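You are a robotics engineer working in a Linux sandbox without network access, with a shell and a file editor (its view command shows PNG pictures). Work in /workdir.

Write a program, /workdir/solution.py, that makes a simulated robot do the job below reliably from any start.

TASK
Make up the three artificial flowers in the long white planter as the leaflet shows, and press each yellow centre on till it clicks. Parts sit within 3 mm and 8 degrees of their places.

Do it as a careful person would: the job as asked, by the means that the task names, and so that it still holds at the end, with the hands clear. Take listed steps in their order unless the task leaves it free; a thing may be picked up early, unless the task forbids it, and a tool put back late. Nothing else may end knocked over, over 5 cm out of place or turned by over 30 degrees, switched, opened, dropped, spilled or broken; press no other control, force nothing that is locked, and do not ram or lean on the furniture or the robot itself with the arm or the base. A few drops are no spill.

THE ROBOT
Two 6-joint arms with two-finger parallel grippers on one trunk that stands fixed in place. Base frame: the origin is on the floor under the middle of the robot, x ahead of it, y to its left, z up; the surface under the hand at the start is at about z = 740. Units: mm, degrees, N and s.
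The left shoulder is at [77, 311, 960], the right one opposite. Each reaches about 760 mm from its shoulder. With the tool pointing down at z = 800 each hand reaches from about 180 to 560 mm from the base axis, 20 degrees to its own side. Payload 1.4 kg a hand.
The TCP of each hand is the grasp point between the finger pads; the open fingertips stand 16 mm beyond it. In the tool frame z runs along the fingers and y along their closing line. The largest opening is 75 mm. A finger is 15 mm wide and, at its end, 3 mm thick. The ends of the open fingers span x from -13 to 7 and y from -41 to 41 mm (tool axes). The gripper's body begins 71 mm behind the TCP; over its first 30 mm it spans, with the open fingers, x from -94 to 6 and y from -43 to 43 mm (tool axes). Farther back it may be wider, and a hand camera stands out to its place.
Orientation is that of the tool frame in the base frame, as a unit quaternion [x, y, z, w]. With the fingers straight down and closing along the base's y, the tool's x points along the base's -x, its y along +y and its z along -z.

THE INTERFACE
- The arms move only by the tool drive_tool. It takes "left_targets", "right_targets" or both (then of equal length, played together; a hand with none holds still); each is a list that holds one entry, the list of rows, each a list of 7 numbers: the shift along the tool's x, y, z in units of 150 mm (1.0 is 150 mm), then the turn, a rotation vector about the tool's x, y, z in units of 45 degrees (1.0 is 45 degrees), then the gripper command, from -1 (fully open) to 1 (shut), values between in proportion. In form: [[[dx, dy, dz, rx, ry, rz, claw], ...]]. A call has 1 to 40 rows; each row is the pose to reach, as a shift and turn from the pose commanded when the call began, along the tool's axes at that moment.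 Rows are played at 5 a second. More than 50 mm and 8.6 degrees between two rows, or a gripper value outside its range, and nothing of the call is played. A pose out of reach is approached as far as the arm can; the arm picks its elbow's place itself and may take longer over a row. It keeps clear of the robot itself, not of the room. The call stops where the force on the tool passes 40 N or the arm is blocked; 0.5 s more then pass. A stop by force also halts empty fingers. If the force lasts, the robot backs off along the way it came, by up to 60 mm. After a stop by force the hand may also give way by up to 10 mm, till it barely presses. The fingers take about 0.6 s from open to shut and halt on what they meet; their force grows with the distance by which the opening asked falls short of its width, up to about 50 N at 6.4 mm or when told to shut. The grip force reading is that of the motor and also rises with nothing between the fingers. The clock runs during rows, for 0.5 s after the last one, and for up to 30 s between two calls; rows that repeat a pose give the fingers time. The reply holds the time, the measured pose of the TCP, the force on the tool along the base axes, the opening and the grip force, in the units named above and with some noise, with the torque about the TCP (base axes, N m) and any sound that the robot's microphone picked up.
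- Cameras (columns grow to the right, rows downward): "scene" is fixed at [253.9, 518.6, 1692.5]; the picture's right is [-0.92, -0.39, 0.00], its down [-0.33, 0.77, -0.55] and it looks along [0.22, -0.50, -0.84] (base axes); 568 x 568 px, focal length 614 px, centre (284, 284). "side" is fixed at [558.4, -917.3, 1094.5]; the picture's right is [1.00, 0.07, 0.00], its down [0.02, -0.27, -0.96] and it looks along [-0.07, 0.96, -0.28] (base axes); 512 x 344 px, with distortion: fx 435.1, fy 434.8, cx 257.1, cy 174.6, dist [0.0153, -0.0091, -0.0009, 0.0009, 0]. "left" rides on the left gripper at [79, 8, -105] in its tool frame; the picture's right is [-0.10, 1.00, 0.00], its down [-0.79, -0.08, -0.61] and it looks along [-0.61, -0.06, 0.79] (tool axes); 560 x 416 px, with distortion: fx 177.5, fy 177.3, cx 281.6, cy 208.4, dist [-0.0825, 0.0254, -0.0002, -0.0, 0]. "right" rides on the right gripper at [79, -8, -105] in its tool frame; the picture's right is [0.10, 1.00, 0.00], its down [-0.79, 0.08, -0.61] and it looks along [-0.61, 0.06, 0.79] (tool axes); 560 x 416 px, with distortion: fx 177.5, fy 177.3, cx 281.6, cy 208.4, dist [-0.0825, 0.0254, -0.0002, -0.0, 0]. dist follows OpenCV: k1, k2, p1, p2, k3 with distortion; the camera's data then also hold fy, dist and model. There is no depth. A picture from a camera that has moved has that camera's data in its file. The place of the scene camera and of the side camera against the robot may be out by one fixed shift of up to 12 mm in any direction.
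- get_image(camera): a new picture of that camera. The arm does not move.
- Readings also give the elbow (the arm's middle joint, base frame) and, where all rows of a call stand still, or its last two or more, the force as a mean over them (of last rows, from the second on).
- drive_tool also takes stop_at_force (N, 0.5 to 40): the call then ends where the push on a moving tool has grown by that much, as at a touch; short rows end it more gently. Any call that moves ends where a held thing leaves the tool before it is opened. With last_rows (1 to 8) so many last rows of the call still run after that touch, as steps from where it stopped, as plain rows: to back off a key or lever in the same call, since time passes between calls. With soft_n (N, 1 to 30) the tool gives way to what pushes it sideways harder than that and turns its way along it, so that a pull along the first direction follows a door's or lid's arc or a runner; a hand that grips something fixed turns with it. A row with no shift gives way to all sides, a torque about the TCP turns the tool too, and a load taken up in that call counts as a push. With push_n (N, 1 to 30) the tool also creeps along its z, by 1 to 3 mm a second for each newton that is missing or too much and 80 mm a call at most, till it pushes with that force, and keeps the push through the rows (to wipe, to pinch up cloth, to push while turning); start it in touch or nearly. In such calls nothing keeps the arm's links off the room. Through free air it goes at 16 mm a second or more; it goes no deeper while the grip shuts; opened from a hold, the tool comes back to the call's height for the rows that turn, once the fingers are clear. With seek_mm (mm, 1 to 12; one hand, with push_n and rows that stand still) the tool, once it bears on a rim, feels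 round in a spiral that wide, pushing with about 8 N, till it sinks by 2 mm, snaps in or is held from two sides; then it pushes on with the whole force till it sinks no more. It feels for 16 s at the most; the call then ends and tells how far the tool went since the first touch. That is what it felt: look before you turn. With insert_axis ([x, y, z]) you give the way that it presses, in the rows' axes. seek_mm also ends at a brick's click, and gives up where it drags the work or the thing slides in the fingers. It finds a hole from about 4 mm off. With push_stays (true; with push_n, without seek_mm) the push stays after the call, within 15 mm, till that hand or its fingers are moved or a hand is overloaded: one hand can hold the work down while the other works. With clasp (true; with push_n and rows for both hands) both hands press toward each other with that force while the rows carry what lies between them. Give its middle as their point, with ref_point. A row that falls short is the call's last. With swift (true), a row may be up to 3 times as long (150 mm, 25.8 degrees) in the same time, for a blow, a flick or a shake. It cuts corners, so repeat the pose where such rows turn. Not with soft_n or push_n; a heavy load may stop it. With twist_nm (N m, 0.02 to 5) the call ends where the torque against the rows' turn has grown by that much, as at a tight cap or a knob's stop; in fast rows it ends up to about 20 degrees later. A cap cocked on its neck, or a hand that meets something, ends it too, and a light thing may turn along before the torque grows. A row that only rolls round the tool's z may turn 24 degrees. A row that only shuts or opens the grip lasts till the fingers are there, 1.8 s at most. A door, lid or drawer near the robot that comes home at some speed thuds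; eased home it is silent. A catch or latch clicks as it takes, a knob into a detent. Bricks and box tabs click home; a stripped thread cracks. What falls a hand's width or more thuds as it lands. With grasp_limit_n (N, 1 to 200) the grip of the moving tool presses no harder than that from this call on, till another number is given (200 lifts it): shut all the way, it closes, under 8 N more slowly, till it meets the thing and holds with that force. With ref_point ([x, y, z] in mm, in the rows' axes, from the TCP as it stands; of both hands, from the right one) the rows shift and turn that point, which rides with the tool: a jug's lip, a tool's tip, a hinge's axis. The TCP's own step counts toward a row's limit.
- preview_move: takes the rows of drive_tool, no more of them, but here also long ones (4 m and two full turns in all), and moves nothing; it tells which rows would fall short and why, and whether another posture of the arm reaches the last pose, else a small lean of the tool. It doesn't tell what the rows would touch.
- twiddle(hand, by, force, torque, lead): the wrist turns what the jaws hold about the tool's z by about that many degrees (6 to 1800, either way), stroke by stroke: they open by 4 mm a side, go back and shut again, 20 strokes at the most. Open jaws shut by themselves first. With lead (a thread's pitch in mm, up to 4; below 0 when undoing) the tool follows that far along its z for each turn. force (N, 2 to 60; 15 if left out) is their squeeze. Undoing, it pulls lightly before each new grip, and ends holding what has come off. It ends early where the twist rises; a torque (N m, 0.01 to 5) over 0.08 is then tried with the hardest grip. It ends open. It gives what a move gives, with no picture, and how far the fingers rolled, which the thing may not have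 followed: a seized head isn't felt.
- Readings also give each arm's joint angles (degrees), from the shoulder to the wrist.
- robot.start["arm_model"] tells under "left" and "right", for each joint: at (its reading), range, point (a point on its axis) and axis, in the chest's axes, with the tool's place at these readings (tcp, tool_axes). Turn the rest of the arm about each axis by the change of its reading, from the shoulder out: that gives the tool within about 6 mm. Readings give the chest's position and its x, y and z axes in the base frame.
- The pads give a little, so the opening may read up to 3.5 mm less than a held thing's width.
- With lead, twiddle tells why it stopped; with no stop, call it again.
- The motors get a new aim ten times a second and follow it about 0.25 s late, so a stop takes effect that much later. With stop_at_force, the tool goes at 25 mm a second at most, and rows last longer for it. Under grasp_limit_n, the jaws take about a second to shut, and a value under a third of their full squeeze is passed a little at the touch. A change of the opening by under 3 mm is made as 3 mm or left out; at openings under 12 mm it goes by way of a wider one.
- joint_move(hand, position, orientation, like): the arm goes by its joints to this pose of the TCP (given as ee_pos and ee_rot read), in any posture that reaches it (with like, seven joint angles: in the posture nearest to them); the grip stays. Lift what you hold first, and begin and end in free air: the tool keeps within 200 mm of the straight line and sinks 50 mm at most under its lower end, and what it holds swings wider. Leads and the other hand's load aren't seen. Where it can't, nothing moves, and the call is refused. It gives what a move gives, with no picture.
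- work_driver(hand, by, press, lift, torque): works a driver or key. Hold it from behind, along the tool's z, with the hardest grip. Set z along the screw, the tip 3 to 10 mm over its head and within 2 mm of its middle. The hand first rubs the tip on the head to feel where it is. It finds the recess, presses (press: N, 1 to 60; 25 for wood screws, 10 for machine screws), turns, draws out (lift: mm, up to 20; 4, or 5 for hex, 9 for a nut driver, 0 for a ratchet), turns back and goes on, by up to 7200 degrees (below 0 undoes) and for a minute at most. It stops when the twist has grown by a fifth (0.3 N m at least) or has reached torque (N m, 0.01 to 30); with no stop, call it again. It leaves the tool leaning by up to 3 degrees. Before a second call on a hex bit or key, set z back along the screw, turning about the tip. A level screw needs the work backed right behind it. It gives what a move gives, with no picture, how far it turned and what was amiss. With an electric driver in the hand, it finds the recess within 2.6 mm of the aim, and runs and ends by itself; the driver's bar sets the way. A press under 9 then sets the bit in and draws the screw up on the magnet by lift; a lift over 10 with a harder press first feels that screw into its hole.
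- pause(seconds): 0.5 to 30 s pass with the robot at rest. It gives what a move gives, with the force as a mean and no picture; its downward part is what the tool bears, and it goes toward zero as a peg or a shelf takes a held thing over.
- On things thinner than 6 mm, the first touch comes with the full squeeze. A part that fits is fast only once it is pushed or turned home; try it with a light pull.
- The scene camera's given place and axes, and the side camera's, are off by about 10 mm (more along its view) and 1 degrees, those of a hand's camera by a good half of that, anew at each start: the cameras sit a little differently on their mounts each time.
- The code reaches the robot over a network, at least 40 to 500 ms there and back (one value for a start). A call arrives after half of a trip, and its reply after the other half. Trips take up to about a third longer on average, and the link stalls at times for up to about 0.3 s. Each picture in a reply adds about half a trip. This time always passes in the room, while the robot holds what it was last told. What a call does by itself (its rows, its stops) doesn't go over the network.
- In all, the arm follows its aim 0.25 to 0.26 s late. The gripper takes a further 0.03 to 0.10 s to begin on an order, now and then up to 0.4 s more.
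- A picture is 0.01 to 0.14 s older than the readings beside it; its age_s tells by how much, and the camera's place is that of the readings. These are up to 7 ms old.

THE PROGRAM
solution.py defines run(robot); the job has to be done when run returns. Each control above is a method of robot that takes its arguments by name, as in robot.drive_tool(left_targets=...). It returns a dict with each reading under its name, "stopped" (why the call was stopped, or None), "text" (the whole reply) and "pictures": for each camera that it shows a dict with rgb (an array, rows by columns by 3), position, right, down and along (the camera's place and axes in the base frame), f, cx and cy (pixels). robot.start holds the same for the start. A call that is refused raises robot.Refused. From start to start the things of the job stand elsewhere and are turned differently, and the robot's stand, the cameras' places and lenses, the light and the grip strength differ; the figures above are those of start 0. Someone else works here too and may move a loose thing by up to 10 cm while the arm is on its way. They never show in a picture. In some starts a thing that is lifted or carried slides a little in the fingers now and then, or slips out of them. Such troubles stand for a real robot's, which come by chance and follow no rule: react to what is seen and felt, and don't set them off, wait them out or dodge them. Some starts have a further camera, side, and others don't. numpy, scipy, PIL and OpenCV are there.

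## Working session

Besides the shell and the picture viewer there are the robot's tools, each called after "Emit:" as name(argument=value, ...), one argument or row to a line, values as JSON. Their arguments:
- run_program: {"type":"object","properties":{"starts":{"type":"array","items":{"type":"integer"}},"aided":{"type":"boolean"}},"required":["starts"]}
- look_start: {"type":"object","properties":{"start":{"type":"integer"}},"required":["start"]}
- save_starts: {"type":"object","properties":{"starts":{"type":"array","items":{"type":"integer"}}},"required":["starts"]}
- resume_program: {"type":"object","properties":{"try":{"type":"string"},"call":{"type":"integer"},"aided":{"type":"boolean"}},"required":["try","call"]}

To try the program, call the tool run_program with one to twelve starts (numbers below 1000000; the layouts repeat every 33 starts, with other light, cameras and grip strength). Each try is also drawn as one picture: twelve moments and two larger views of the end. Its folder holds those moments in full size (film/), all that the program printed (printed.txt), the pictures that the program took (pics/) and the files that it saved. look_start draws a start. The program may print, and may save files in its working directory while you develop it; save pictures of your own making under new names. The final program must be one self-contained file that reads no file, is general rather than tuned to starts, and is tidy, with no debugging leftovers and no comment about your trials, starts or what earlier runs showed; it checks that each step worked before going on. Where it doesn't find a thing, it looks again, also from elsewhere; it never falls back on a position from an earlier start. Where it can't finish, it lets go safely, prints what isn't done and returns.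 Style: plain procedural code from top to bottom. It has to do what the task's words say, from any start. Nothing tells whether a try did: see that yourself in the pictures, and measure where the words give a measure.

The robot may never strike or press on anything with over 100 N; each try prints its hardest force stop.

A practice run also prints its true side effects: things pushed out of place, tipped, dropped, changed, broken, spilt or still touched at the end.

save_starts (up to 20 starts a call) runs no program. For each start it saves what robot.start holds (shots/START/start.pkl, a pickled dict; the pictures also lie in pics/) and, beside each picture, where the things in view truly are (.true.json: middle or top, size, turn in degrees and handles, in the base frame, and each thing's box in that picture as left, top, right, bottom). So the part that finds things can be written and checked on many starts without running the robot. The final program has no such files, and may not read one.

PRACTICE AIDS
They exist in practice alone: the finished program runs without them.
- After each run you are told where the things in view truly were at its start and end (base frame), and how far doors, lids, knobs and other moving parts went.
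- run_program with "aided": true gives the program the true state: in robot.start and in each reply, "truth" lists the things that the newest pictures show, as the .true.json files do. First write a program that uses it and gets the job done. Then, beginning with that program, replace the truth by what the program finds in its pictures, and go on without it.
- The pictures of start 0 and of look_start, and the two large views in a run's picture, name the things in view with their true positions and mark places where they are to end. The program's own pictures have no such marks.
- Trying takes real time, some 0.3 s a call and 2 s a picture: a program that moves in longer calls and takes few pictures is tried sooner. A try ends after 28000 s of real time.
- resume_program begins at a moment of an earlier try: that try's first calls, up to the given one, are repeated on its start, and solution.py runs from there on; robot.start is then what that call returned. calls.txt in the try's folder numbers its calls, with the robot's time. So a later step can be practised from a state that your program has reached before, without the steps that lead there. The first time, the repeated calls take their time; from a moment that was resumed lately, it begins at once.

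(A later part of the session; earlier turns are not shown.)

```bash
cd /workdir && cat src/g_parts.py
```

```text
# ---------------------------------------------------------------- seeing the parts

def sideways(view, point, axis=UP):
    """The direction square to an axis and to the line of sight; it points to the viewer's right."""
    return unit(np.cross(point - view["at"], axis))


def strip(view, foot, top, across, pitch=1.0):
    """The picture along a line from foot to top at these offsets across it, and where it is inside."""
    line = foot + np.arange(0, np.linalg.norm(top - foot) + 0.01, pitch)[:, None] * unit(top - foot)
    pixels = project(view, line[:, None] + across[:, None] * sideways(view, foot, top - foot))
    return sample(view["soft"], pixels), in_picture(view, pixels)


def leafy(colour):
    """How much a colour is like the dark green of stems and collars."""
    r, g, b = np.moveaxis(colour, -1, 0)
    return np.maximum(ramp((g - b) / (g + 8), 0.08, 0.25) * ramp(g - r, 0, 5), ramp(g, 45, 25))


def find_stem(view, foot, up, spans, reach):
    """Foot and top of the stem near a line, told from these spans of its length, and how much shows."""
    step, top = 0.25, foot + STEM * up
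    across = np.arange(-reach - 7, reach + 7.01, step)
    colour, seen = strip(view, foot, top, across)
    rows = np.concatenate([np.arange(*span) for span in spans])
    colour, seen, half = colour[rows], seen[rows], np.where(rows > NECK, PIN, BAR)[:, None] / 2
    edge = np.linalg.norm(np.gradient(np.sqrt(colour + 4), step, axis=1), axis=2) * seen
    index, spread = np.arange(len(rows))[:, None], np.maximum(half, 1.7)

    def at(values, offsets):
        return map_coordinates(values, np.broadcast_arrays(index, (offsets - across[0]) / step), order=1)

    bar = np.sqrt(at(edge, across - spread) * at(edge, across + spread))
    bar = np.tanh(bar / 0.8) * leafy(colour) * np.exp(-edge / (bar + 0.1))
    terms = np.c_[(rows - rows.mean()) / 60, np.ones(len(rows))]
    slopes, middles = np.arange(-9, 9.1, 0.3), across[np.abs(across) <= reach]
    sums = np.array([at(bar, middles + terms[:, :1] * slope).mean(0) for slope in slopes])
    i, j = np.unravel_index(sums.argmax(), sums.shape)
    fit = np.array([slopes[i], middles[j]])
    for window in (1.5, 1.0):
        sides, heights = [], []
        for sign in (-1, 1):
            near = np.abs(across - (terms @ fit)[:, None] - sign * spread) < window
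            summit, height = peak(edge, near)
            sides.append(across[0] + summit * step)
            heights.append(height)
        middle = np.mean(sides, 0)
        weight = np.tanh(np.min(heights, 0)) * ramp(np.abs(sides[1] - sides[0] - 2 * spread[:, 0]), 1.6, 0.8)
        for scale in (0.6, 0.3, 0.3):
            miss = middle - terms @ fit
            trust = weight / (1 + (miss / scale) ** 2)
            fit = fit + np.linalg.solve(terms.T @ (terms * trust[:, None]) + 0.02 * np.eye(2), terms.T @ (trust * miss))
    ends = np.polyval(fit, (np.array([0, STEM]) - rows.mean()) / 60)
    return np.array([foot, top]) + ends[:, None] * sideways(view, foot, up), sums.max()


def find_neck(view, stem):
    """By how much the thick part of a stem ends higher than expected, and how clearly it shows."""
    up, step = unit(stem[1] - stem[0]), 0.25
    colour = strip(view, stem[0] + (NECK - 22) * up, stem[0] + (NECK + 12) * up, np.arange(-2.5, 2.6), step)[0]
    level = np.sqrt(colour + 4)
    unlike = np.linalg.norm(level - np.median(level[:48], 0), axis=2).mean(1)
    rise = gaussian_filter1d(unlike, 0.8 / step, order=1) / step
    before = np.minimum.accumulate(gaussian_filter1d(unlike, 1 / step)[::-1])[::-1]
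    index, strength = peak((rise * np.exp(-np.roll(before, 12) / 2))[None], np.arange(len(rise)) > 48)
    return index[0] * step - 22, strength[0]


def find_stub(view, point, width, tall, likeness):
    """Middle of the lower end of an upright cylinder near point, and how well it matches."""
    step, reach = 0.25, 18
    across = np.arange(-reach, reach + 0.01, step)
    colour = strip(view, point - reach * UP, point + reach * UP, across, step)[0]
    level = np.sqrt(colour + 4)
    slope = abs(point[2] - view["at"][2]) / np.linalg.norm((point - view["at"])[:2])
    x, z = np.meshgrid(*[np.arange(-36, 37) * step] * 2)
    end = z + slope * np.sqrt(np.maximum(width ** 2 / 4 - x * x, 0))
    inside = (np.abs(x) < width / 2 - 1) & (end > 1) & (z < tall)

    def mean(values, mask):
        return cv2.filter2D(values.astype(np.float32), -1, (mask / mask.sum()).astype(np.float32))

    rise, slant = np.gradient(level, step, axis=(0, 1))
    walls = [np.linalg.norm(mean(slant, (np.abs(x - sign * width / 2) < 0.3) & (z > 0.9) & (z < tall)), axis=2)
             for sign in (-1, 1)]
    floor = np.linalg.norm(mean(rise, (np.abs(end) < 0.3) & (np.abs(x) > 2.4) & (np.abs(x) < width / 2 - 1)), axis=2)
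    score = np.cbrt(walls[0] * walls[1] * floor) * mean(likeness(colour), inside) ** 2
    score[:24], score[-24:], score[:, :32], score[:, -32:] = 0, 0, 0, 0
    i, j = np.unravel_index(score.argmax(), score.shape)
    near = np.abs(np.arange(len(across)) - j) < 5
    column = np.mean([peak(wall[i][None], near)[0][0] for wall in walls])
    return point + (column * step - reach) * sideways(view, point) + (i * step - reach) * UP, score[i, j]


def underside(slope, step):
    """Radius, bearing and height of the points of a ring that show round its bore from below."""
    x, z, y = np.meshgrid(*[np.arange(-14, 14.01, step)] * 2, np.arange(-20, 20, 0.2))
    radius = np.hypot(x, y)
    solid = z + slope * y > (radius > HUB) * (LIP + 1.1 * (radius - HUB))
    first = solid.argmax(2)[..., None]
    radius, y, z = (np.take_along_axis(values, first, 2)[..., 0] for values in (radius, y, z))
    return np.where(solid.any(2), radius, 99), np.degrees(np.arctan2(y, x[..., 0])), z + slope * y


def find_bore(view, point, petals):
    """Middle of a ring's bore seen from below near point, and how well it matches."""
    def blurred(image, width, height=None):
        return cv2.GaussianBlur(image.astype(np.float32), (0, 0), sigmaX=width / step, sigmaY=(height or width) / step)

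    step, reach, period = 0.4, 30.0, 360 / petals
    span = np.arange(-reach, reach + 0.01, step)
    level = np.sqrt(strip(view, point - reach * UP, point + reach * UP, span, step)[0].mean(2)).astype(np.float32)
    radius, angle, height = underside((point[2] - view["at"][2]) / np.linalg.norm((point - view["at"])[:2]), step)
    scores = []
    for petal in np.arange(6) * period / 6:
        cleft = period / 2 - np.abs(wrap(angle - petal, period)) < 0.18 * period * ramp(radius, 10, HUB)
        shade = np.where(radius > 16, 0.35, np.where(height < 0.15, radius < 2.4, 0.3 + 0.7 * (cleft | (height < LIP))))
        model = blurred(1 - shade, 0.9)
        scores.append(cv2.matchTemplate(level - blurred(level, 1.1), model - blurred(model, 1.1),
                                        cv2.TM_CCOEFF_NORMED, mask=(radius < 12).astype(np.float32)))
    scores = np.nan_to_num(scores, posinf=0.0).max(0)
    i, j = np.add(np.unravel_index(scores.argmax(), scores.shape), len(radius) // 2)
    dark, index = -blurred(level, 0.8, 0.3), np.arange(len(span))
    row = peak(dark[None, :, j], np.abs(index - i) < 3)[0][0]
    column = peak(dark[None, round(row)], np.abs(index - j) < 4)[0][0]
    return point + (column * step - reach) * sideways(view, point) + (row * step - reach) * UP, scores.max()


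def find_hole(view, hole):
    """Middle of the dark hole near a point on the foam, or None."""
    span = np.arange(-9, 9.1, 0.4)
    grid = hole + np.stack([*np.meshgrid(span, span), np.zeros((len(span),) * 2)], -1)
    pixels = project(view, grid)
    green = sample(view["soft"][..., 1], pixels)
    foam, darkest = np.median(green), green.min()
    if darkest > 0.6 * foam or not in_picture(view, pixels[8:-8, 8:-8]).all():
        return None
    weight = ramp(green, darkest + 0.35 * (foam - darkest), darkest + 0.1 * (foam - darkest))
    return (grid * weight[..., None]).sum((0, 1)) / weight.sum()


def cross(views, points):
    """Where on the plan two views' lines of sight through these points cross."""
    ways = np.array([sideways(view, point) for view, point in zip(views, points)])
    return np.linalg.solve(ways[:, :2], (ways * points).sum(1))


def height_at(view, point, place):
    """Height at which the line of sight through point passes a place on the plan."""
    way = point - view["at"]
    return view["at"][2] + way[2] * np.linalg.norm(place - view["at"][:2]) / np.linalg.norm(way[:2])


def on_line(line, z):
    return line[0] + (line[1] - line[0]) * (z - line[0][2]) / (line[1][2] - line[0][2])


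def carried(view, pose, into):
    """A view from a frame in which the planter stands at pose, in the frame where it stands at into."""
    spin = turn([0, 0, into[2] - pose[2]])
    return dict(view, at=spin @ (view["at"] - [*pose[:2], 0]) + [*into[:2], 0], axes=spin @ view["axes"])


def plumb(views, bars, z):
    """Where, at height z, the line runs that two views see as these bars."""
    normals = np.array([unit(np.cross(bar[0] - view["at"], bar[1] - view["at"])) for view, bar in zip(views, bars)])
    offsets = np.array([normal @ view["at"] for normal, view in zip(normals, views)])
    return np.r_[np.linalg.solve(normals[:, :2], offsets - normals[:, 2] * z), z]


def find_bead(view, foot, top):
    """Height of the bead on the stem that runs from foot to top."""
    across = np.array([-8.0, -4.7, 4.7, 8.0])
    colour, seen = strip(view, foot, top, across)
    level = np.sqrt(colour + 4)
    step = np.minimum(*(np.linalg.norm(level[:, k] - level[:, k + 1], axis=1) for k in (0, 2))) * seen.all(1)
    dark = -level[:, 1:3, 1].mean(1)
    bump = gaussian_filter1d(dark, 1.5) - gaussian_filter1d(dark, 6.0)
    return foot[2] + unit(top - foot)[2] * peak((bump * np.tanh(step / 2))[None])[0][0]
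```

```bash
cd /workdir && cat src/h_steps.py
```

```text
# ---------------------------------------------------------------- looking and aligning

def spot(arm, kind, point):
    return placed(arm["state"][POSE[kind]], point)


def yaw_of(arm, kind):
    return arm["state"][POSE[kind]][2]


def on_stem(arm, k, height):
    """The point at that height on the stem in hole k, if it stands upright."""
    return spot(arm, "planter", [SPACING * (1 - k), 0, FOAM_Z - SUNK[k] + height])


def prepare(arm):
    """Finds the colour cast of a hand's camera and its true place on the hand."""
    side = arm["side"]
    anchor(arm, solve(arm, [340, side * 300, 990], attitude(0, 10), arm["q"])[0])
    for x, y, heading in ((310, 140, -35), (290, 120, -60), (270, 200, -45), (300, 100, -20)):
        glide(arm, (np.array([x, side * y, 900.0]), attitude(side * heading, 0)))
        view = photo(arm)
        if "white" not in arm:
            arm["white"] = np.median(view["rgb"][100:180, 240:320].reshape(-1, 3), 0)
            balance(view, arm["white"])
        if fit_mount(arm, view):
            return
    raise Unfinished(f"the {arm['hand']} camera doesn't see its fingertips")


def survey(arm, *kinds):
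    """Finds things from high above, from one place after another."""
    for x, y, heading in ((400, 280, -10), (370, 220, -25), (360, 340, 10), (400, 180, 0)):
        travel(arm, (np.array([x, arm["side"] * y, 990.0]), attitude(arm["side"] * heading, 20)))
        view = photo(arm)
        kinds = [kind for kind in kinds if not locate(arm, view, kind)]
        if not kinds:
            return
    raise Unfinished(f"the {kinds[0]} isn't to be seen")


def study(arm, kind, pose_for):
    """Finds a thing from the pose that pose_for tells, and does so again if it wasn't where expected."""
    for _ in range(5):
        before = arm["state"][POSE[kind]].copy()
        travel(arm, pose_for())
        if not locate(arm, photo(arm), kind):
            survey(arm, kind)
        elif np.linalg.norm((arm["state"][POSE[kind]] - before) * [1, 1, 2]) < 20:
            return
    raise Unfinished(f"the {kind} isn't to be seen from close by")


def stand_back(arm):
    """Takes a hand away from the planter, to above its own board."""
    travel(arm, (np.array([430, arm["side"] * 290, CRUISE_Z]), attitude(0, 45)))


def watch_from_above(helper, k):
    """Puts the right hand's camera where it sees the whole of stem k from a little above."""
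    def pose(distance=225, z=990, heading=122, pitch=42):
        yaw = yaw_of(helper, "planter")
        return eye_at(helper, np.r_[(on_stem(helper, k, 0) - distance * along(yaw + 148))[:2], z], yaw + heading, pitch)

    helper["claw"] = 0.9
    study(helper, "planter", pose)
    glide(helper, pose(190, 960, 109, 58))


def watch_from_below(helper, k):
    """Puts the left hand's camera where it looks up at the tip of stem k, past the leaves."""
    def pose(distance=190, drop=-60, turned=10, pitch=45):
        tip, way = on_stem(helper, k, STEM), yaw_of(helper, "planter") + 60
        way = max(way, radial(helper, tip - 170 * along(way) + [0, 65, 0]) - 48)
        return eye_at(helper, tip - distance * along(way) - drop * UP, way - turned, pitch)

    helper["claw"] = 0.9
    study(helper, "planter", pose)
    glide(helper, pose(170, 0, 30, 80), pose(170, 65, 30, 90))


def both_views(arm, helper):
    """Pictures of both hands' cameras, in the working arm's frame."""
    planter = POSE["planter"]
    return [photo(arm), carried(photo(helper), helper["state"][planter], arm["state"][planter])]


def sight_stem(arm, helper, held):
    """The held stem's foot, the turn that sets it upright and its hole; None if they aren't seen."""
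    views, hole = both_views(arm, helper), on_stem(arm, held["k"], SUNK[held["k"]])
    tcp, axes = views[0]["tcp"], views[0]["tool"]
    foot, up = tcp + axes @ held["point"], axes @ held["up"]
    stems, scores = zip(*[find_stem(view, foot, up, [(6, 69)], 14) for view in views])
    holes = [find_hole(view, hole) for view in views]
    if min(scores) < 0.35 or any(seen is None for seen in holes):
        return None
    bead = find_bead(views[1], plumb(views, stems, foot[2] + 55), plumb(views, stems, foot[2] + 92))
    low, high = plumb(views, stems, bead - 9), plumb(views, stems, bead + 9)
    up = unit(high - low)
    foot = on_line((low, high), find_bead(views[0], low, high)) - BEAD * up
    held["point"], held["up"] = (foot - tcp) @ axes, up @ axes
    aim = np.r_[cross(views, holes), hole[2]] - 0.3 * along(radial(arm, hole))
    return foot, np.degrees(np.cross(up, UP)), aim


def sight_part(arm, helper, held):
    """The held part's lower end, the turn that it needs and its mark on the stem; None if they aren't seen."""
    part, k, views = held["part"], held["k"], both_views(arm, helper)
    tcp, axes = views[0]["tcp"], views[0]["tool"]
    point, spans = tcp + axes @ held["point"], [(int(SUNK[k]) + 6, 70), (85 if part is COLLAR else 102, 121)]
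    bare = [part is not CENTRE and held["mark"] > NECK, (part is COLLAR or part is LARGE) and held["mark"] > NECK]
    stems, scores = zip(*[find_stem(view, on_stem(arm, k, rise), UP, spans + [(131, 148)] * pin, 14)
                          for view, pin, rise in zip(views, bare, (3, held["rise"]))])
    if "petals" in part:
        bore, matches = find_bore(views[1], point + (held["rise"] - 5) * UP, part["petals"])
        points, seen = [point, bore], matches > 0.52
    else:
        shape = (13.0, 3.5, leafy) if part is COLLAR else (12.0, 5.0, golden)
        points, matches = zip(*[find_stub(view, point, *shape) for view in views])
        seen = min(matches) > 0.4
    neck, clear = (0, 1) if "neck" in held else find_neck(views[1], stems[1])
    held["log"] = dict(views=views, stems=stems, points=points, scores=scores, neck=neck + held["rise"], clear=clear, match=matches)
    if not seen or min(scores) < 0.3 or clear < 0.2:
        return None
    held["rise"], held["neck"] = held["rise"] + neck, True
    place, neck = cross(views, points), on_line(stems[1], stems[1][0][2] + NECK + neck)
    top = plumb(views, stems, neck[2])[:2]
    if part is CENTRE:
        neck[2] += max(0.5, 27 * (views[1]["at"][2] - neck[2]) / np.linalg.norm(top - views[1]["at"][:2]) - 6.5)
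    gap = height_at(views[1], points[1], place) - height_at(views[1], neck, top) - (held["mark"] - NECK)
    marks = [on_line(stem, end[2] - gap) for stem, end in zip(stems, points)]
    point = np.r_[place, points[0][2]]
    shift = (point - tcp) @ axes
    held["point"] = shift * [1, 0, 1] if "petals" in part else shift
    return point, turn_of(held["axes"] @ axes.T), np.r_[cross(views, marks), point[2] - gap]


def align(arm, sight, gap, tolerance, aside):
    """Brings a held part to where a dip of the shoulder sets it on its target; returns the gap left, or None."""
    asked, lost = None, 0
    for _ in range(16):
        seen = sight()
        if seen is None:
            lost, asked = lost + 1, None
            if lost == 3:
                return None
            dip(arm, -6)
            continue
        point, twist, target = seen
        lever = levers(arm, point)
        fall, nod = lever[:, 1] / -lever[2, 1], forward(arm, arm["q"])[3][:, 1] / -lever[2, 1]
        height = point[2] - target[2]
        miss = (target + aside - point - fall * height)[:2]
        step = np.r_[0, 0, 0, np.linalg.solve((lever[:2] + np.outer(fall[:2], lever[2]))[:, 3:5], miss), 0]
        askew = np.linalg.norm(twist - nod * height)
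        arm["log"] = (miss, height, twist)
        if asked is not None:
            for side, sign in enumerate((1, -1)):
                small = (asked * sign > 0.03) & (asked * sign < 0.7)
                arm["kick"][side] += small * np.clip(0.6 * sign * step, -0.1, 0.1)
            arm["kick"] = np.clip(arm["kick"], KICK - 0.3, KICK + 0.3)
        asked = None
        if np.linalg.norm(miss) < tolerance and askew < 5 and height > 1.5:
            return height
        if np.linalg.norm(miss) > 6 or askew > 4.5 or abs(height - gap) > 16:
            tcp, axes = tool_of(arm)
            spin = turn(twist - nod * gap)
            goal = target + aside - fall * gap + spin @ (tcp - point)
            glide(arm, (goal + 8 * UP, spin @ axes), (goal, spin @ axes), speed=40, free=False)
            continue
        excess = height + lever[2] @ step - gap
        if not -4.5 < excess < 7:
            dip(arm, excess)
        asked = step * (np.abs(step) * np.linalg.norm(lever[:2], axis=0) > 0.5 * tolerance)
        nudge(arm, asked)
    return None


def thread(arm, sight, gap, tolerance, depth, enough):
    """Sets a held part on its target and dips it by depth; returns how far it is in, or None."""
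    ahead = along(radial(arm, corner(arm)))
    for forth, left in ((0, 0), (0, 0), (0, 1), (0, -1), (-1, 0), (1, 0), (0, 2), (0, -2)):
        aside = 1.3 * tolerance * (forth * ahead + left * np.cross(UP, ahead))
        height = align(arm, sight, gap, tolerance, aside)
        if height is None:
            return None
        before = corner(arm)[2]
        dip(arm, height + depth)
        sunk = before - corner(arm)[2] - height
        if sunk > enough:
            return sunk
        dip(arm, -gap - max(sunk, 0))
    return None


# ---------------------------------------------------------------- the steps

def holds(arm, width):
    return abs(arm["width"] - width) < 2.2


def plant_stem(arm, helper, k):
    def hold():
        return spot(arm, "stem board", [60, SPACING * (k - 1), 848])

    def before(point, back, up):
        heading = radial(arm, point)
        return point - back * along(heading) + up * UP, attitude(heading, 55)

    def pose():
        hole = on_stem(helper, k, SUNK[k])
        way = radial(arm, hole) + 80
        return eye_at(helper, hole - 240 * along(way) + 170 * UP, way - 40, 45)

    arm["claw"], helper["claw"] = 0.0, 0.9
    study(arm, "stem board", lambda: before(hold(), 150, 30))
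    glide(arm, before(hold(), 50, 0), before(hold(), 0, 0), speed=90)
    set_claw(arm, 0, grasp_limit_n=200)
    tcp, axes = tool_of(arm)
    held = {"k": k, "point": (744 - tcp[2]) * UP @ axes, "up": UP @ axes}
    lift(arm, 25)
    study(arm, "planter", lambda: before(on_stem(arm, k, SUNK[k]), 50, 135))
    study(helper, "planter", pose)
    hole = on_stem(arm, k, SUNK[k])
    glide(arm, before(hole, 0, 130), before(hole, 0, 119), speed=70)
    sunk = thread(arm, lambda: sight_stem(arm, helper, held), 9, 0.35, 12, 4)
    if sunk is None:
        raise Unfinished("a stem doesn't go into its hole")
    lift(arm, sunk + 3 - SUNK[k], 30)
    set_claw(arm, 25)
    tcp, axes = tool_of(arm)
    back = along(radial(arm, tcp))
    glide(arm, (tcp - 50 * back + 10 * UP, axes), (tcp - 90 * back + 80 * UP, axes), speed=120, free=False)


def fetch(arm, part, peg, turned):
    """Takes a part from its peg, the hand's heading being the board's plus turned; returns that hand's attitude."""
    def pose(back, up):
        heading = yaw_of(arm, part["board"]) + turned
        point = spot(arm, part["board"], [part["x"], SPACING * peg, part["grip"]])
        return tips_at(point + (1 - back) * along(heading) + up * UP, heading, part["pitch"])

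    anchor(arm, led(arm, arm["q"], 0))
    for _ in range(3):
        arm["claw"] = 1 - part["opening"] / 37.5
        study(arm, part["board"], lambda: pose(70, 70))
        glide(arm, pose(0, 55), pose(0, 32), speed=90)
        locate(arm, photo(arm), part["board"])
        glide(arm, pose(0, 18), pose(0, 0), speed=40)
        axes = tool_of(arm)[1]
        set_claw(arm, 0, grasp_limit_n=part["squeeze"])
        play(arm, [arm["command"]] * 3)
        if holds(arm, part["width"]):
            lift(arm, 25)
            return axes
        set_claw(arm, part["opening"])
        lift(arm, 30)
    raise Unfinished(f"a {part['name']} can't be taken from its peg")


def bring(arm, part, k, heading):
    """Carries a held part to above the tip of stem k."""
    def pose(back, up, raised=2.5):
        way = yaw_of(arm, "planter") + heading
        point = on_stem(arm, k, STEM + part["stub"] + up) - back * along(way)
        return tips_at(point, way, part["pitch"] + raised)

    study(arm, "planter", lambda: pose(60, 55))
    glide(arm, pose(0, 30), pose(0, 16), speed=70)
    axes = pose(0, 0, 0)[1]
    return {"part": part, "k": k, "mark": STEM, "axes": axes, "point": CORNER - part["stub"] * UP @ axes,
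            "rise": 9.0 if "petals" in part else 4.0}


def let_go(arm, part, k):
    """Opens the fingers a little and takes them straight up off stem k, then back."""
    set_claw(arm, part["width"] + 9)
    lift(arm, 25)
    tcp, axes = tool_of(arm)
    back = along(bearing(axes[:, 2]))
    glide(arm, (tcp - 25 * back + 25 * UP, axes), (np.r_[(tcp - 80 * back)[:2], CRUISE_Z], axes))


def fit_collar(arm, helper, k):
    turned = (-22, 0, -18)[k]
    stand_back(arm)
    watch_from_above(helper, k)
    fetch(arm, COLLAR, k - 1, turned)
    held = bring(arm, COLLAR, k, LEAVES[k] + turned)
    held["mark"] = STEM - 13
    sunk = thread(arm, lambda: sight_part(arm, helper, held), 24, 0.8, 2, -6)
    if sunk is None:
        raise Unfinished("a leaf collar doesn't go on its pin")
    held["mark"] = NECK
    sunk = thread(arm, lambda: sight_part(arm, helper, held), 10, 0.45, 12, 5)
    if sunk is None:
        raise Unfinished("a leaf collar doesn't go down its stem")
    lift(arm, sunk - 50, 30)
    let_go(arm, COLLAR, k)


def fit_ring(arm, helper, ring, k):
    stand_back(arm)
    watch_from_below(helper, k)
    peg, period = ring["pink"] * (-1, 1, 0)[k], 360 / ring["petals"]
    best = radial(arm, spot(arm, "ring board", [ring["x"], SPACING * peg, 0])) - yaw_of(arm, "ring board")
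    fetch(arm, ring, peg, best + wrap(90 + ring["heading"] - best, period))
    held = bring(arm, ring, k, ring["heading"])
    sunk = thread(arm, lambda: sight_part(arm, helper, held), 12, 0.45, min(ring["onto"], 13), 5)
    if sunk is None:
        raise Unfinished(f"a {ring['name']} doesn't go on its pin")
    if ring["onto"] - sunk > 3:
        dip(arm, ring["onto"] - sunk)
    let_go(arm, ring, k)


def press_home(arm):
    """Presses straight down in short pushes of growing force till the click is heard."""
    for force in (15, 18, 21, 24, 26):
        play(arm, [push(arm, 4)] + [push(arm, 8)] * 3)
        reply = play(arm, [push(arm, force)] * 2 + [push(arm, 5)] * 2, swift=True)
        if "heard" in reply:
            break
    play(arm, [push(arm, 2), push(arm, 0)])
    play(arm, [push(arm, 0)])
    return any(sound in reply.get("heard", "") for sound in ("snap", "click"))


def fit_centre(arm, helper, k):
    stand_back(arm)
    watch_from_above(helper, k)
    fetch(arm, CENTRE, k - 1, 0)
    held = bring(arm, CENTRE, k, radial(arm, on_stem(arm, k, 0)) - yaw_of(arm, "planter"))
    if thread(arm, lambda: sight_part(arm, helper, held), 10, 0.35, 10, 3.5) is None:
        raise Unfinished("a centre doesn't go on its pin")
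    if not press_home(arm):
        raise Unfinished("a centre doesn't click")
    let_go(arm, CENTRE, k)
```

```bash
cd /workdir && cat src/x_dev.py; cat tmp/sum.py tmp/blk.sh tmp/ed.py ck.sh; python tmp/sum.py 030
```

```text
import pickle, sys, traceback
np.set_printoptions(linewidth=200, suppress=True, precision=1)
DEV = {"tag": "", "n": 0, "rb": None, "T": {}}
def truth(name, near=None):
    T = [t for t in DEV["rb"].last.get("truth", []) if name in t["name"]]
    if near is not None and T:
        T = [min(T, key=lambda t: np.linalg.norm(np.array(t["centre"])[:len(near)] - near))]
    return " ".join("(%d %d %d y%d t%d)" % (*t["centre"], t["yaw"], t["tilt"]) for t in T)
def keep(name, arm, view=None):
    view = photo(arm) if view is None else view
    slim = {k: view[k] for k in ("f", "c", "dist", "at", "axes", "q", "tcp", "tool")}
    slim["jpg"] = cv2.imencode(".png", np.clip(view["rgb"], 0, 255).astype("u1"))[1]
    slim["state"] = arm["state"].copy(); slim["cov"] = arm["cov"].copy(); slim["width"] = arm["width"]; slim["hand"] = arm["hand"]
    slim["truth"] = DEV["rb"].last.get("truth", [])
    pickle.dump(slim, open(name + ".pkl", "wb"))
    return view
class Counted:
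    def __init__(s, robot, n=0): s.r = robot; s.n = n; s.start = robot.start; s.last = robot.start; s.Refused = robot.Refused; DEV["rb"] = s
    def __getattr__(s, name):
        def call(**kw):
            s.n += 1; s.last = getattr(s.r, name)(**kw)
            if s.last.get("stopped") or s.last.get("heard"): print("  !!", s.n, name, s.last.get("stopped"), s.last.get("heard"))
            DEV["t"] = s.last.get("t") or DEV.get("t")
            return s.last
        return call
def checkpoint(name, *arms):
    rb = DEV["rb"]
    pickle.dump((rb.n, [{k: v for k, v in a.items() if k not in ("robot", "log")} for a in arms]), open(f"ck_{name}.pkl", "wb"))
    print("CHECKPOINT", name, "call", rb.n, "t", DEV.get("t"))
def restore(robot):
    n, arms = pickle.loads(CK)
    rb = Counted(robot, n)
    for a in arms: a["robot"] = rb
    return arms
def wrapf(name, post=None, pre=None):
    f = globals()[name]
    def g(*a, **k):
        c = pre(*a, **k) if pre else None
        r = f(*a, **k)
        if post: post(r, c, *a, **k)
        return r
    globals()[name] = g
NAME = {"s": "stem", "C": "collar", "L": "large", "S": "small", "Y": "centre"}
def tt(arm):
    c = corner(arm); n = NAME.get(DEV["tag"][:1], "stem")
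    return truth(n, c) + (" stem" + truth("stem", np.r_[c[:2], 840]).replace("stem board", "") if n != "stem" else "")
def _locate(r, c, arm, view, kind):
    print("  locate", arm["hand"], kind, r, "%.2f" % arm.get("share", 0), arm["state"][POSE[kind]], arm["state"][DRIFT])
    DEV["n"] += 1
    if not r or arm["share"] < 1.15 * THINGS[kind]["shows"]: keep(f"{DEV['tag']}_loc{DEV['n']}", arm, view)
wrapf("locate", _locate)
def _views(r, c, arm, helper): DEV["views"] = r
wrapf("both_views", _views)
def _sight(r, c, arm, helper, held):
    DEV["i"] = DEV.get("i", 0) + 1; g = held.get("log"); v = DEV["views"]
    txt = "" if g is None else "stems %.2f %.2f match %s neck %.1f %.2f" % (*g["scores"], np.array2string(np.array(g["match"]), precision=2), g["neck"], g["clear"])
    if g and DEV["i"] == 1: txt += " side %.1f %.1f" % tuple((st[1] - on_stem(arm, held["k"], STEM)) @ sideways(w, st[1]) for w, st in zip(v, g["stems"]))
    if r is None or DEV["i"] == 1: keep(f"{DEV['tag']}_a{DEV['i']}", arm, v[0]); keep(f"{DEV['tag']}_w{DEV['i']}", arm, v[1])
    DEV["last"] = (arm, v)
    if r is None: print("   ", DEV["i"], "NOT SEEN", txt, tt(arm)); return
    lever = levers(arm, r[0]); h = r[0][2] - r[2][2]; miss = (r[2] - r[0] - lever[:, 1] / -lever[2, 1] * h)[:2]
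    print("   ", DEV["i"], "miss", miss, "h %.1f" % h, "twist", r[1], txt, tt(arm).split(" stem")[0])
wrapf("sight_stem", _sight); wrapf("sight_part", _sight)
def _align(r, c, arm, *a):
    keep(f"{DEV['tag']}_a{DEV['i']}", arm, DEV["last"][1][0]); keep(f"{DEV['tag']}_w{DEV['i']}", arm, DEV["last"][1][1]); print("  aligned", r)
wrapf("align", _align)
wrapf("dip", lambda r, c, arm, d, **k: print("  dip %.1f" % d, corner(arm) - c, tt(arm)), lambda arm, *a, **k: corner(arm))
wrapf("lift", lambda r, c, arm, d, *a: print("  lift %.1f" % d, corner(arm) - c, "w", arm["width"], tt(arm)), lambda arm, *a, **k: corner(arm))
wrapf("set_claw", lambda r, c, arm, d, **k: print("  claw", d, arm["width"], c, "->", tt(arm)), lambda arm, *a, **k: tt(arm))
wrapf("thread", lambda r, c, *a: print("  THREAD", DEV["tag"], r, "sights", DEV["i"]))
wrapf("fetch", lambda r, c, arm, *a: keep(DEV["tag"] + "_p", arm))
wrapf("press_home", lambda r, c, arm: print("  PRESS", r, tt(arm), truth("planter")))
def _solve(r, c, arm, tcp, *a):
    if r[1] > 1 and DEV.get("lastmiss") != DEV["rb"].n: print("  MISS %.1f" % r[1], np.array(tcp)); DEV["lastmiss"] = DEV["rb"].n
wrapf("solve", _solve)
def score(k):
    T = DEV["rb"].last.get("truth", []); P = [t for t in T if "planter" in t["name"]]
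    if not P: return "?"
    y = P[0]["yaw"]; c = placed([*P[0]["centre"][:2], y], [70 * (1 - k), 0, 20 * (k == 1)]); out = []
    for n, z, yaw, per in (("stem", 829, 0, 0), ("collar", 839, LEAVES[k], 180), ("large", 887, 0, 360 / 7), ("small", 897, 0, 60), ("centre", 906, 0, 0)):
        for t in T:
            d = np.array(t["centre"]) - c - [0, 0, z]
            if n in t["name"] and np.hypot(*d[:2]) < 30: out.append("%s(%.0f %.0f %.0f%s t%d)" % (n[:2], *(d + 1e-3), " y%.0f" % wrap(t["yaw"] - y - yaw, per) if per else "", t["tilt"]))
    return " ".join(out).replace("-0 ", "0 ").replace("-0)", "0)") + " P(%d %d y%d)" % (*P[0]["centre"][:2], y)
def step(tag, f, arm, helper, *a):
    DEV["tag"], DEV["i"] = tag, 0; print("=====", tag, "call", DEV["rb"].n, "t", DEV.get("t"))
    checkpoint(tag, *sorted((arm, helper), key=lambda a: a["hand"]))
    try: f(arm, helper, *a)
    except Unfinished as e:
        print("UNFINISHED", tag, e); keep(tag + "_fa", arm); keep(tag + "_fw", helper); raise
    keep(tag + "_x", arm); keep(tag + "_y", helper); p = on_stem(arm, a[-1], 110)
    print("END", tag, "t", DEV.get("t"), score(a[-1]))
def whole(robot, first=None, last=None):
    sys.stdout = open("out.txt", "w", buffering=1)
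    if first: L, R = restore(robot)
    else:
        rb = Counted(robot); L, R = make_arm(rb, "left"), make_arm(rb, "right")
        for arm, board in ((L, "stem board"), (R, "ring board")):
            prepare(arm); print("mount", arm["state"][12:18]); survey(arm, "planter", board)
    plan = [(f"s{k}", plant_stem, L, R, k) for k in range(3)] + [(f"C{k}", fit_collar, L, R, k) for k in range(3)]
    plan += [(f"{t}{k}", fit_ring, R, L, ring, k) for t, ring in (("L", LARGE), ("S", SMALL)) for k in range(3)]
    plan += [(f"Y{k}", fit_centre, L, R, k) for k in range(3)]
    tags = [p[0] for p in plan]
    try:
        for p in plan[tags.index(first) if first else 0:tags.index(last) + 1 if last else 99]:
            if p[0] == "Y0": stand_back(R)
            step(*p)
    except Unfinished: pass
    checkpoint("end", L, R)
import sys,re,glob
for d in sorted(glob.glob(f'/workdir/runs/{sys.argv[1]}_start*')):
    print('##',d[14:]); th=''; row=''
    for l in open(d+'/out.txt'):
        l=l.rstrip(); m=re.match(r'\s+THREAD \S+ (\S+) sights (\d+)',l)
        if m: th+='[%s/%s]'%(m[1][:4],m[2])
        elif l.startswith('END'):
            t=l.split(); p=[x for x in re.findall(r'\w+\(.*?\)',l) if x[0]!='P']
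            if t[1][0]=='Y': print(t[1],t[3],*p,th)
            else:
                row+=' '.join([t[1]]+p[-1:])+th+'  '
                if t[1][1]=='2': print(row,'t',t[3]); row=''
            th=''
        elif re.search('UNFIN|PRESS|MISS|!!|Trace|Error|NOTE',l):
            if row: print(row); row=''
            print('   ',l[:170].strip(),th if 'UNFIN' in l else '')
awk "/^===== $3/,/^END $3|UNFINISHED/" /workdir/runs/$1_start$2/out.txt | grep -vE "CHECK|locate|=====" | sed 's/ stem(.*//; s/  */ /g; s/\[ /[/g; s/ \]/]/g' | cut -c1-${4:-130}
def sub(f,a,b):
    s=open('/workdir/src/'+f).read(); assert s.count(a)==1,(f,a,s.count(a)); open('/workdir/src/'+f,'w').write(s.replace(a,b))
def cut(f,a,b,new):
    s=open('/workdir/src/'+f).read(); i=s.index(a); j=s.index(b,i+1) if b else len(s); open('/workdir/src/'+f,'w').write(s[:i]+new+s[j:])
#!/bin/bash
# appends a checkpoint of an earlier try to solution.py
python - "$1" "$2" >> /workdir/solution.py <<'P'
import sys,glob
print("CK =",repr(open(glob.glob(f'/workdir/runs/{sys.argv[1]}*')[0]+f'/ck_{sys.argv[2]}.pkl','rb').read()))
P
## 030_start1
    UNFINISHED s0 a stem doesn't go into its hole [None/16]
## 030_start12
s0 st(1 0 0 t0)[11.2/7]  s1 st(0 0 0 t0)[11.0/4]  s2 st(0 0 0 t0)[9.28/5]   t 133.5
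C0 co(1 1 0 y0 t0)[0.12/2][7.60/4]  C1 co(0 0 0 y1 t0)[1.81/3][11.5/5]  C2 co(0 0 0 y0 t0)[0.85/2][11.7/6]   t 302.4
L0 la(0 1 0 y-1 t1)[13.2/3]  L1 la(0 1 0 y0 t0)[13.1/5]  L2 la(0 1 0 y0 t0)[14.5/5]   t 457.3
S0 sm(0 0 0 y-3 t0)[11.1/7]  
    UNFINISHED S1 a small ring doesn't go on its pin [None/4]
## 030_start2
s0 st(0 0 0 t0)[12.2/3]  s1 st(0 0 0 t0)[6.92/5]  s2 st(1 -1 0 t0)[6.85/3]   t 143.7
C0 co(1 0 0 y1 t0)[0.30/2][10.5/4]  C1 co(0 0 0 y1 t0)[1.85/3][11.9/10]  C2 co(1 -1 0 y4 t0)[2.18/2][9.77/4]   t 332.9
L0 la(0 1 0 y1 t1)[11.0/5]  L1 la(-1 0 0 y8 t0)[13.4/3]  L2 la(0 0 0 y-2 t1)[13.4/11]   t 518.0
S0 sm(1 0 0 y-1 t0)[8.30/2]  
    UNFINISHED S1 a small ring doesn't go on its pin [None/5]
## 030_start20
s0 st(0 0 0 t0)[11.1/4]  s1 st(0 1 0 t0)[14.3/3]  s2 st(0 0 0 t0)[9.14/2]   t 124.1
C0 co(0 0 0 y1 t0)[1.53/4][13.5/7]  
    UNFINISHED C1 a leaf collar doesn't go down its stem [1.67/4][None/20]
## 030_start27
s0 st(0 0 0 t0)[8.55/5]  s1 st(0 0 0 t0)[9.24/2]  s2 st(1 0 0 t0)[8.36/3]   t 137.0
C0 co(-1 0 0 y0 t0)[0.01/4][13.5/6]  C1 co(0 0 0 y0 t0)[-0.7/3][11.8/8]  C2 co(1 0 0 y4 t0)[3.05/4][12.5/6]   t 327.1
L0 la(-1 1 0 y0 t1)[11.3/6]  L1 la(-1 1 0 y-1 t1)[11.9/10]  L2 la(1 1 0 y-1 t0)[11.0/2]   t 499.2
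S0 sm(-1 0 0 y-2 t1)[9.61/4]  
    UNFINISHED S1 a small ring doesn't go on its pin [None/4]
## 030_start31
s0 st(-1 1 0 t0)[8.14/6]  s1 st(0 0 0 t0)[10.1/5]  s2 st(0 0 0 t0)[10.2/3]   t 137.8
C0 co(-1 1 0 y1 t0)[2.84/3][9.70/5]  C1 co(0 0 0 y2 t0)[5.06/2][13.0/8]  C2 co(0 0 0 y2 t0)[0.73/4][10.9/9]   t 323.2
L0 la(-1 1 0 y0 t0)[13.5/6]  L1 la(-1 1 0 y2 t0)[12.3/4]  L2 la(0 0 0 y-1 t1)[10.8/5]   t 483.8
S0 sm(-1 0 0 y-2 t0)[7.77/2]  
    UNFINISHED S1 a small ring doesn't go on its pin [None/4]
## 030_start5
s0 st(0 0 0 t0)[9.88/9]  s1 st(0 0 0 t0)[12.1/4]  s2 st(0 1 0 t0)[8.36/4]   t 156.0
C0 co(0 0 0 y3 t0)[3.15/3][10.2/8]  C1 co(-1 1 0 y1 t0)[-1.4/3][9.74/7]  C2 co(0 1 0 y1 t0)[0.81/2][11.0/4]   t 350.5
L0 la(-1 1 0 y0 t0)[12.4/7]  L1 la(-1 1 0 y0 t0)[12.5/6]  L2 la(-1 1 0 y0 t0)[11.8/2]   t 526.7
S0 sm(-1 0 0 y-1 t0)[9.29/8]  
    UNFINISHED S1 a small ring doesn't go on its pin [None/4]
## 030_start9
s0 st(-1 0 0 t0)[10.4/4]  s1 st(-1 0 0 t0)[12.5/4]  s2 st(0 0 0 t0)[8.15/1]   t 143.1
C0 co(0 0 0 y0 t0)[-1.6/6][9.04/10]  C1 co(-1 0 0 y2 t0)[0.00/3][11.4/17]  C2 co(0 0 0 y4 t0)[-0.2/3][10.1/11]   t 391.6
L0 la(-1 1 0 y0 t0)[12.4/4]  L1 la(-1 1 0 y6 t0)[15.8/9]  L2 la(0 1 0 y-3 t0)[10.6/3]   t 573.3
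S0 sm(-1 0 0 y-1 t0)[10.6/3]  S1 sm(-1 -7 0 y-2 t3)[9.08/5]  S2 sm(0 0 0 y-3 t0)[8.91/5]   t 746.3
    !! 588 drive_tool None snap 
    PRESS True (517 -126 906 y49 t2) stem(517 -126 830 y49 t1) (520 -57 770 y-92 t0) 
Y0 824.7 st(0 0 0 t0) co(0 0 0 y1 t0) la(-1 1 0 y0 t0) sm(-1 0 0 y-1 t0) ce(-1 0 0 t0) [5.81/11]
    !! 630 drive_tool None snap 
    PRESS True (519 -65 926 y54 t3) stem(519 -61 850 y44 t3) (520 -57 770 y-92 t0) 
Y1 885.3 st(-1 -3 1 t3) co(-1 -4 0 y1 t3) la(-1 -6 0 y5 t4) sm(-1 -7 0 y-2 t4) ce(-1 -7 0 t3) [4.15/4]
    !! 677 drive_tool None snap 
    PRESS True (522 14 906 y59 t1) stem(522 13 830 y45 t0) (520 -57 770 y-92 t0) 
Y2 948.4 st(0 0 0 t0) co(0 0 0 y4 t0) la(-1 0 0 y-3 t0) sm(-1 0 0 y-3 t0) ce(0 0 0 t0) [6.90/6]
```

```bash
cd /workdir && cat tmp/zv.py tmp/kv.py tmp/fz3.py; echo ------; cat tmp/t25.py; echo -----; cat tmp/t28.py; bash tmp/blk.sh 030 12 S1; bash tmp/blk.sh 030 9 S1; ls runs/030_start12 | tr '\n' ' '
```

```text
from lib import *
import glob
def loadv(run,n):
    v=pickle.load(open(glob.glob(f"/workdir/runs/{run}"+("" if run.endswith("/") else "*"))[0]+f'/{n}.pkl','rb')); v['rgb']=(cv2.imdecode(v['jpg'],1) if 'jpg' in v else v['rgb']).astype('f4'); v['soft']=cv2.GaussianBlur(v['rgb'],(0,0),.8); balance(v,np.ones(3)); return v
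def front(v,c,half=(20,20),res=.125,gain=1.0,img=None):
    d=c-v['at']; e=unit(np.cross(d,UP)); u=unit(np.cross(e,d))
    x,y=np.meshgrid(np.arange(-half[0],half[0],res),np.arange(half[1],-half[1],-res)); px=project(v,c+x[...,None]*e+y[...,None]*u).astype('f4')
    return np.clip(cv2.remap(v['rgb'] if img is None else img,px[...,0],px[...,1],cv2.INTER_CUBIC)[...,::-1]*gain,0,255).astype('u1').copy()
from zv import *
ims=[]
for n in sys.argv[2:]:
    if ':' in n: run,n=n.split(':')
    im=(255*(loadv(run,n)['rgb']/255.)**.75).astype('u1')[::-1,::-1,::-1].copy(); cv2.putText(im,run[3:]+' '+n,(5,15),0,.5,(0,255,255),1); ims.append(im)
grid(ims,int(sys.argv[1]))
from zv import *
ims=[]; hx,hy,dz,res=map(float,sys.argv[2].split(','))
for a in sys.argv[3:]:
    if ':' in a: run,a=a.split(':'); run+='/'
    v=loadv(run,a); w=loadv(run,a.replace('_w','_a'))
    im=front(v,w['tcp']+w['tool']@CORNER-[0,0,dz],(hx,hy),res); im=(255*(im/255.)**.6).astype('u1'); cv2.putText(im,run[4:]+a,(5,15),0,.5,(0,255,255),1); ims.append(im)
grid(ims,int(sys.argv[1]))
------
from zv import *
import re,os
D=[]
for f in sorted(glob.glob('/workdir/runs/0[23]*/[LS]?_w*.pkl')):
    run,n=f.split('/')[-2:]; n=n[:-4]
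    if not re.search(r'_w\d',n) or run<'025': continue
    w,a=loadv(run+'/',n),loadv(run+'/',n.replace('_w','_a')); ring=LARGE if n[0]=='L' else SMALL
    p=a['tcp']+a['tool']@CORNER-ring['stub']*UP+4*UP
    step,R=.4,30.; span=np.arange(-R,R+.01,step)
    col=strip(w,p-R*UP,p+R*UP,span,step)[0].astype('f4'); slope=(p[2]-w['at'][2])/np.linalg.norm((p-w['at'])[:2])
    d=find_bore(w,p,ring)[0]-p; t=np.array([d@sideways(w,p),d[2]])
    if run=='029_start1' and n=='S0_w3': t=np.array([-5,1.5])
    D.append((run[4:]+n,ring,col,slope,t,underside(ring,slope,step)))
pickle.dump(D,open('bores.pkl','wb'))
-----
from lib import *
D=pickle.load(open('bores.pkl','rb')); step=.4; span=np.arange(-30,30.01,step)
D=[(n,r,c,s,np.array([-2.6,1.9]) if n=='start14S0_w3' and t[1]<-5 else t) for n,r,c,s,t,_ in D]
def G(a,s): return cv2.GaussianBlur(a.astype('f4'),(0,0),s/step)
def under(p,slope):
    x, z, y = np.meshgrid(*[np.arange(-14, 14.01, step)] * 2, np.arange(-20, 20, 0.2))
    radius = np.hypot(x, y)
    solid = z + slope * y > (radius > p['hub']) * (p["lip"] + p["rise"] * (radius - p['hub']))
    first = solid.argmax(2)[..., None]
    radius, y, z = (np.take_along_axis(values, first, 2)[..., 0] for values in (radius, y, z))
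    return radius, np.degrees(np.arctan2(y, x[..., 0])), z + slope * y, solid.any(2) & (radius < 16)
def run(kind,p,show=False,every=1):
    r=[]
    for name,ring,col,slope,t in [d for d in D if d[1]['name'][0]==kind][::every]:
        level=np.sqrt(col.mean(2)); level=level-G(level,p['band']); period=360/ring['petals']; S=[]
        radius,angle,height,solid=under(p,slope); mask=solid&(radius<p['rad'])
        for petal in np.arange(6)*period/6:
            cleft=period/2-np.abs(wrap(angle-petal,period))<p['wide']*period*ramp(radius,p['cleft'],p['hub'])
            dark=np.where(height<.15,radius<p['bore'],np.maximum(np.maximum(p['cl']*cleft,p['li']*(height<p['lip'])),p['pet']))
            model=G(np.where(solid,1-dark,1-p['out']),p['blur']); model=model-G(model,p['band'])
            S.append(cv2.matchTemplate(level,model,cv2.TM_CCOEFF_NORMED,mask=mask.astype('f4')))
        S=np.nan_to_num(S,posinf=0).max(0); h=len(mask)//2; x,z=np.meshgrid(span[h:-h],span[h:-h])
        d=np.hypot(x-t[0],z-t[1]); r.append((S[d<1.5].max(),S[d>2.5].max()))
        if show: k=S.argmax(); print(name,'%.2f %.2f'%r[-1],t,x.flat[k],z.flat[k])
    r=np.array(r); return (r[:,0]-r[:,1]).mean()+(r[:,0]-r[:,1]).min(),r
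if __name__=='__main__':
  p=dict(hub=5.2,lip=1.,rise=1.,cleft=11.5,wide=.18,bore=2.2,cl=.8,li=1.,pet=.3,out=.4,blur=.9,band=1.5,rad=11)
  run('s',p,True)
  best=run('s',p)[0]
  for it in range(2):
    for k,d in dict(hub=.4,lip=.4,rise=.25,cleft=1.5,wide=.05,bore=.3,cl=.2,li=.2,pet=.15,out=.2,blur=.15,band=.3,rad=1.5).items():
        for s in(1,-1):
            q=dict(p); q[k]+=s*d; v=run('s',q)[0]
            if v>best+.004: best,p=v,q; break
    print(best,{k:round(v,2) for k,v in p.items()})
  run('s',p,True)
 claw 0 37.5 (499 -240 757 y90 t0)
 lift 25.0 [2.6 -0.3 26.5] w 37.5 (503 -242 784 y90 t1)
 1 NOT SEEN stems 0.80 0.51 match 0.46 neck 6.3 0.30 side -3.7 5.5 (542 -60 949 y96 t3)
 dip -6.0 [0.5 -0.3 7.5] (542 -60 956 y96 t3)
 2 miss [-9.6 -3.6] h 25.4 twist [-1.9 2.7 -0.] stems 0.82 0.51 match 0.58 neck 6.1 0.28 (542 -60 956 y96 t3)
 3 NOT SEEN stems 0.87 0.47 match 0.41 neck 6.1 1.00 (532 -65 940 y96 t2)
 dip -6.0 [0.2 0.1 3.9] (533 -65 944 y96 t2)
 4 NOT SEEN stems 0.85 0.47 match 0.46 neck 6.1 1.00 (533 -65 944 y96 t2)
 aligned None
 THREAD S1 None sights 4
UNFINISHED S1 a small ring doesn't go on its pin
 claw 0 37.2 (488 -256 757 y93 t0)
 lift 25.0 [1.1 -0.3 24.6] w 37.2 (490 -257 782 y92 t2)
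 1 miss [-6. -9.4] h 12.2 twist [-1. 2.4 -0.2] stems 0.81 0.49 match 0.61 neck 6.1 0.36 side 6.2 5.2 (526 -55 946 y87 t3)
 2 NOT SEEN stems 0.86 0.48 match 0.51 neck 6.1 1.00 (520 -63 938 y86 t2)
 dip -6.0 [0.3 0.3 6.] (520 -63 945 y86 t2)
 3 NOT SEEN stems 0.83 0.48 match 0.44 neck 6.1 1.00 (520 -63 945 y86 t2)
 dip -6.0 [0.3 0.2 7.4] (521 -63 952 y86 t3)
 4 miss [-1.2 -0.5] h 19.3 twist [-1. 2.1 0.1] stems 0.79 0.47 match 0.61 neck 6.1 1.00 (521 -63 952 y86 t3)
 5 miss [-0.2 -0.1] h 18.2 twist [-0.8 1.8 0.1] stems 0.79 0.48 match 0.54 neck 6.1 1.00 (520 -64 951 y86 t3)
 aligned 18.247917037988486
 dip 28.2 [-0.5 -1. -27.3] (519 -64 924 y86 t1)
 THREAD S1 9.081258431134415 sights 5
 claw 46.6 47.2 (519 -64 924 y86 t1)
 lift 25.0 [-0.1 0.8 20.2] w 47.2 (519 -64 917 y86 t3)
END S1 t 685.9 st(-1 -3 1 t3) co(0 -3 0 y1 t3) la(-2 -6 0 y5 t3) sm(-1 -7 0 y-2 t3) P(520 -57 y-92)
C0_a1.pkl C0_a2.pkl C0_a4.pkl C0_p.pkl C0_w1.pkl C0_w2.pkl C0_w4.pkl C0_x.pkl C0_y.pkl C1_a1.pkl C1_a3.pkl C1_a5.pkl C1_p.pkl C1_w1.pkl C1_w3.pkl C1_w5.pkl C1_x.pkl C1_y.pkl C2_a1.pkl C2_a2.pkl C2_a6.pkl C2_p.pkl C2_w1.pkl C2_w2.pkl C2_w6.pkl C2_x.pkl C2_y.pkl L0_a1.pkl L0_a3.pkl L0_p.pkl L0_w1.pkl L0_w3.pkl L0_x.pkl L0_y.pkl L1_a1.pkl L1_a5.pkl L1_p.pkl L1_w1.pkl L1_w5.pkl L1_x.pkl L1_y.pkl L2_a1.pkl L2_a5.pkl L2_p.pkl L2_w1.pkl L2_w5.pkl L2_x.pkl L2_y.pkl S0_a1.pkl S0_a7.pkl S0_p.pkl S0_w1.pkl S0_w7.pkl S0_x.pkl S0_y.pkl S1_a1.pkl S1_a3.pkl S1_a4.pkl S1_fa.pkl S1_fw.pkl S1_p.pkl S1_w1.pkl S1_w3.pkl S1_w4.pkl calls.txt ck_C0.pkl ck_C1.pkl ck_C2.pkl ck_L0.pkl ck_L1.pkl ck_L2.pkl ck_S0.pkl ck_S1.pkl ck_end.pkl ck_s0.pkl ck_s1.pkl ck_s2.pkl film film.png out.txt pics printed.txt s0_a1.pkl s0_a7.pkl s0_w1.pkl s0_w7.pkl s0_x.pkl s0_y.pkl s1_a1.pkl s1_a4.pkl s1_w1.pkl s1_w4.pkl s1_x.pkl s1_y.pkl s2_a1.pkl s2_a5.pkl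 s2_w1.pkl s2_w5.pkl s2_x.pkl s2_y.pkl solution.py 
```

View /workdir/start0/pics/000_scene.png

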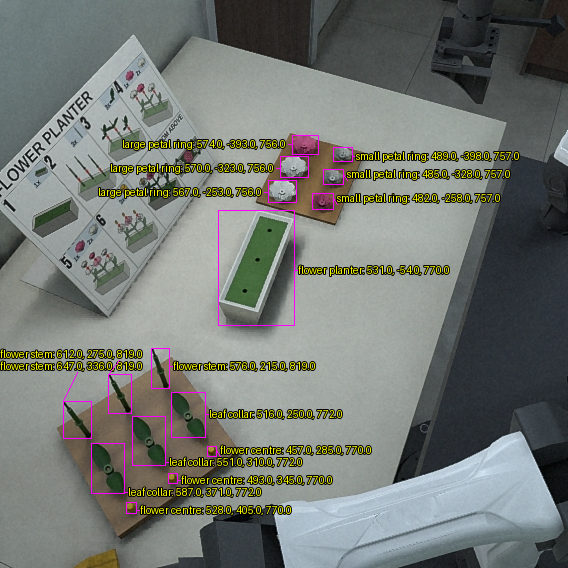

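```bash
cd /workdir/tmp && cat lib.py && python fz3.py 4 30,30,8,.2 030_start12:S1_w1 S1_w3 030_start2:S1_w1 S1_w2 030_start27:S1_w1 S1_w3 030_start31:S1_w1 S1_w3 030_start5:S1_w1 S1_w3 030_start9:S1_w2 S1_w5
```

```text
import sys,pickle,time
for f in('a_geom','c0_const','b_see','d_move','e_look','f_glide','g_parts','h_steps'): exec(open(f'/workdir/src/{f}.py').read())
from view import grid
np.set_printoptions(linewidth=200,suppress=True,precision=2)
class Fake:
    def __init__(s,start): s.start=start
    def get_image(s,camera): return {'pictures':{camera:s.pic}}
```

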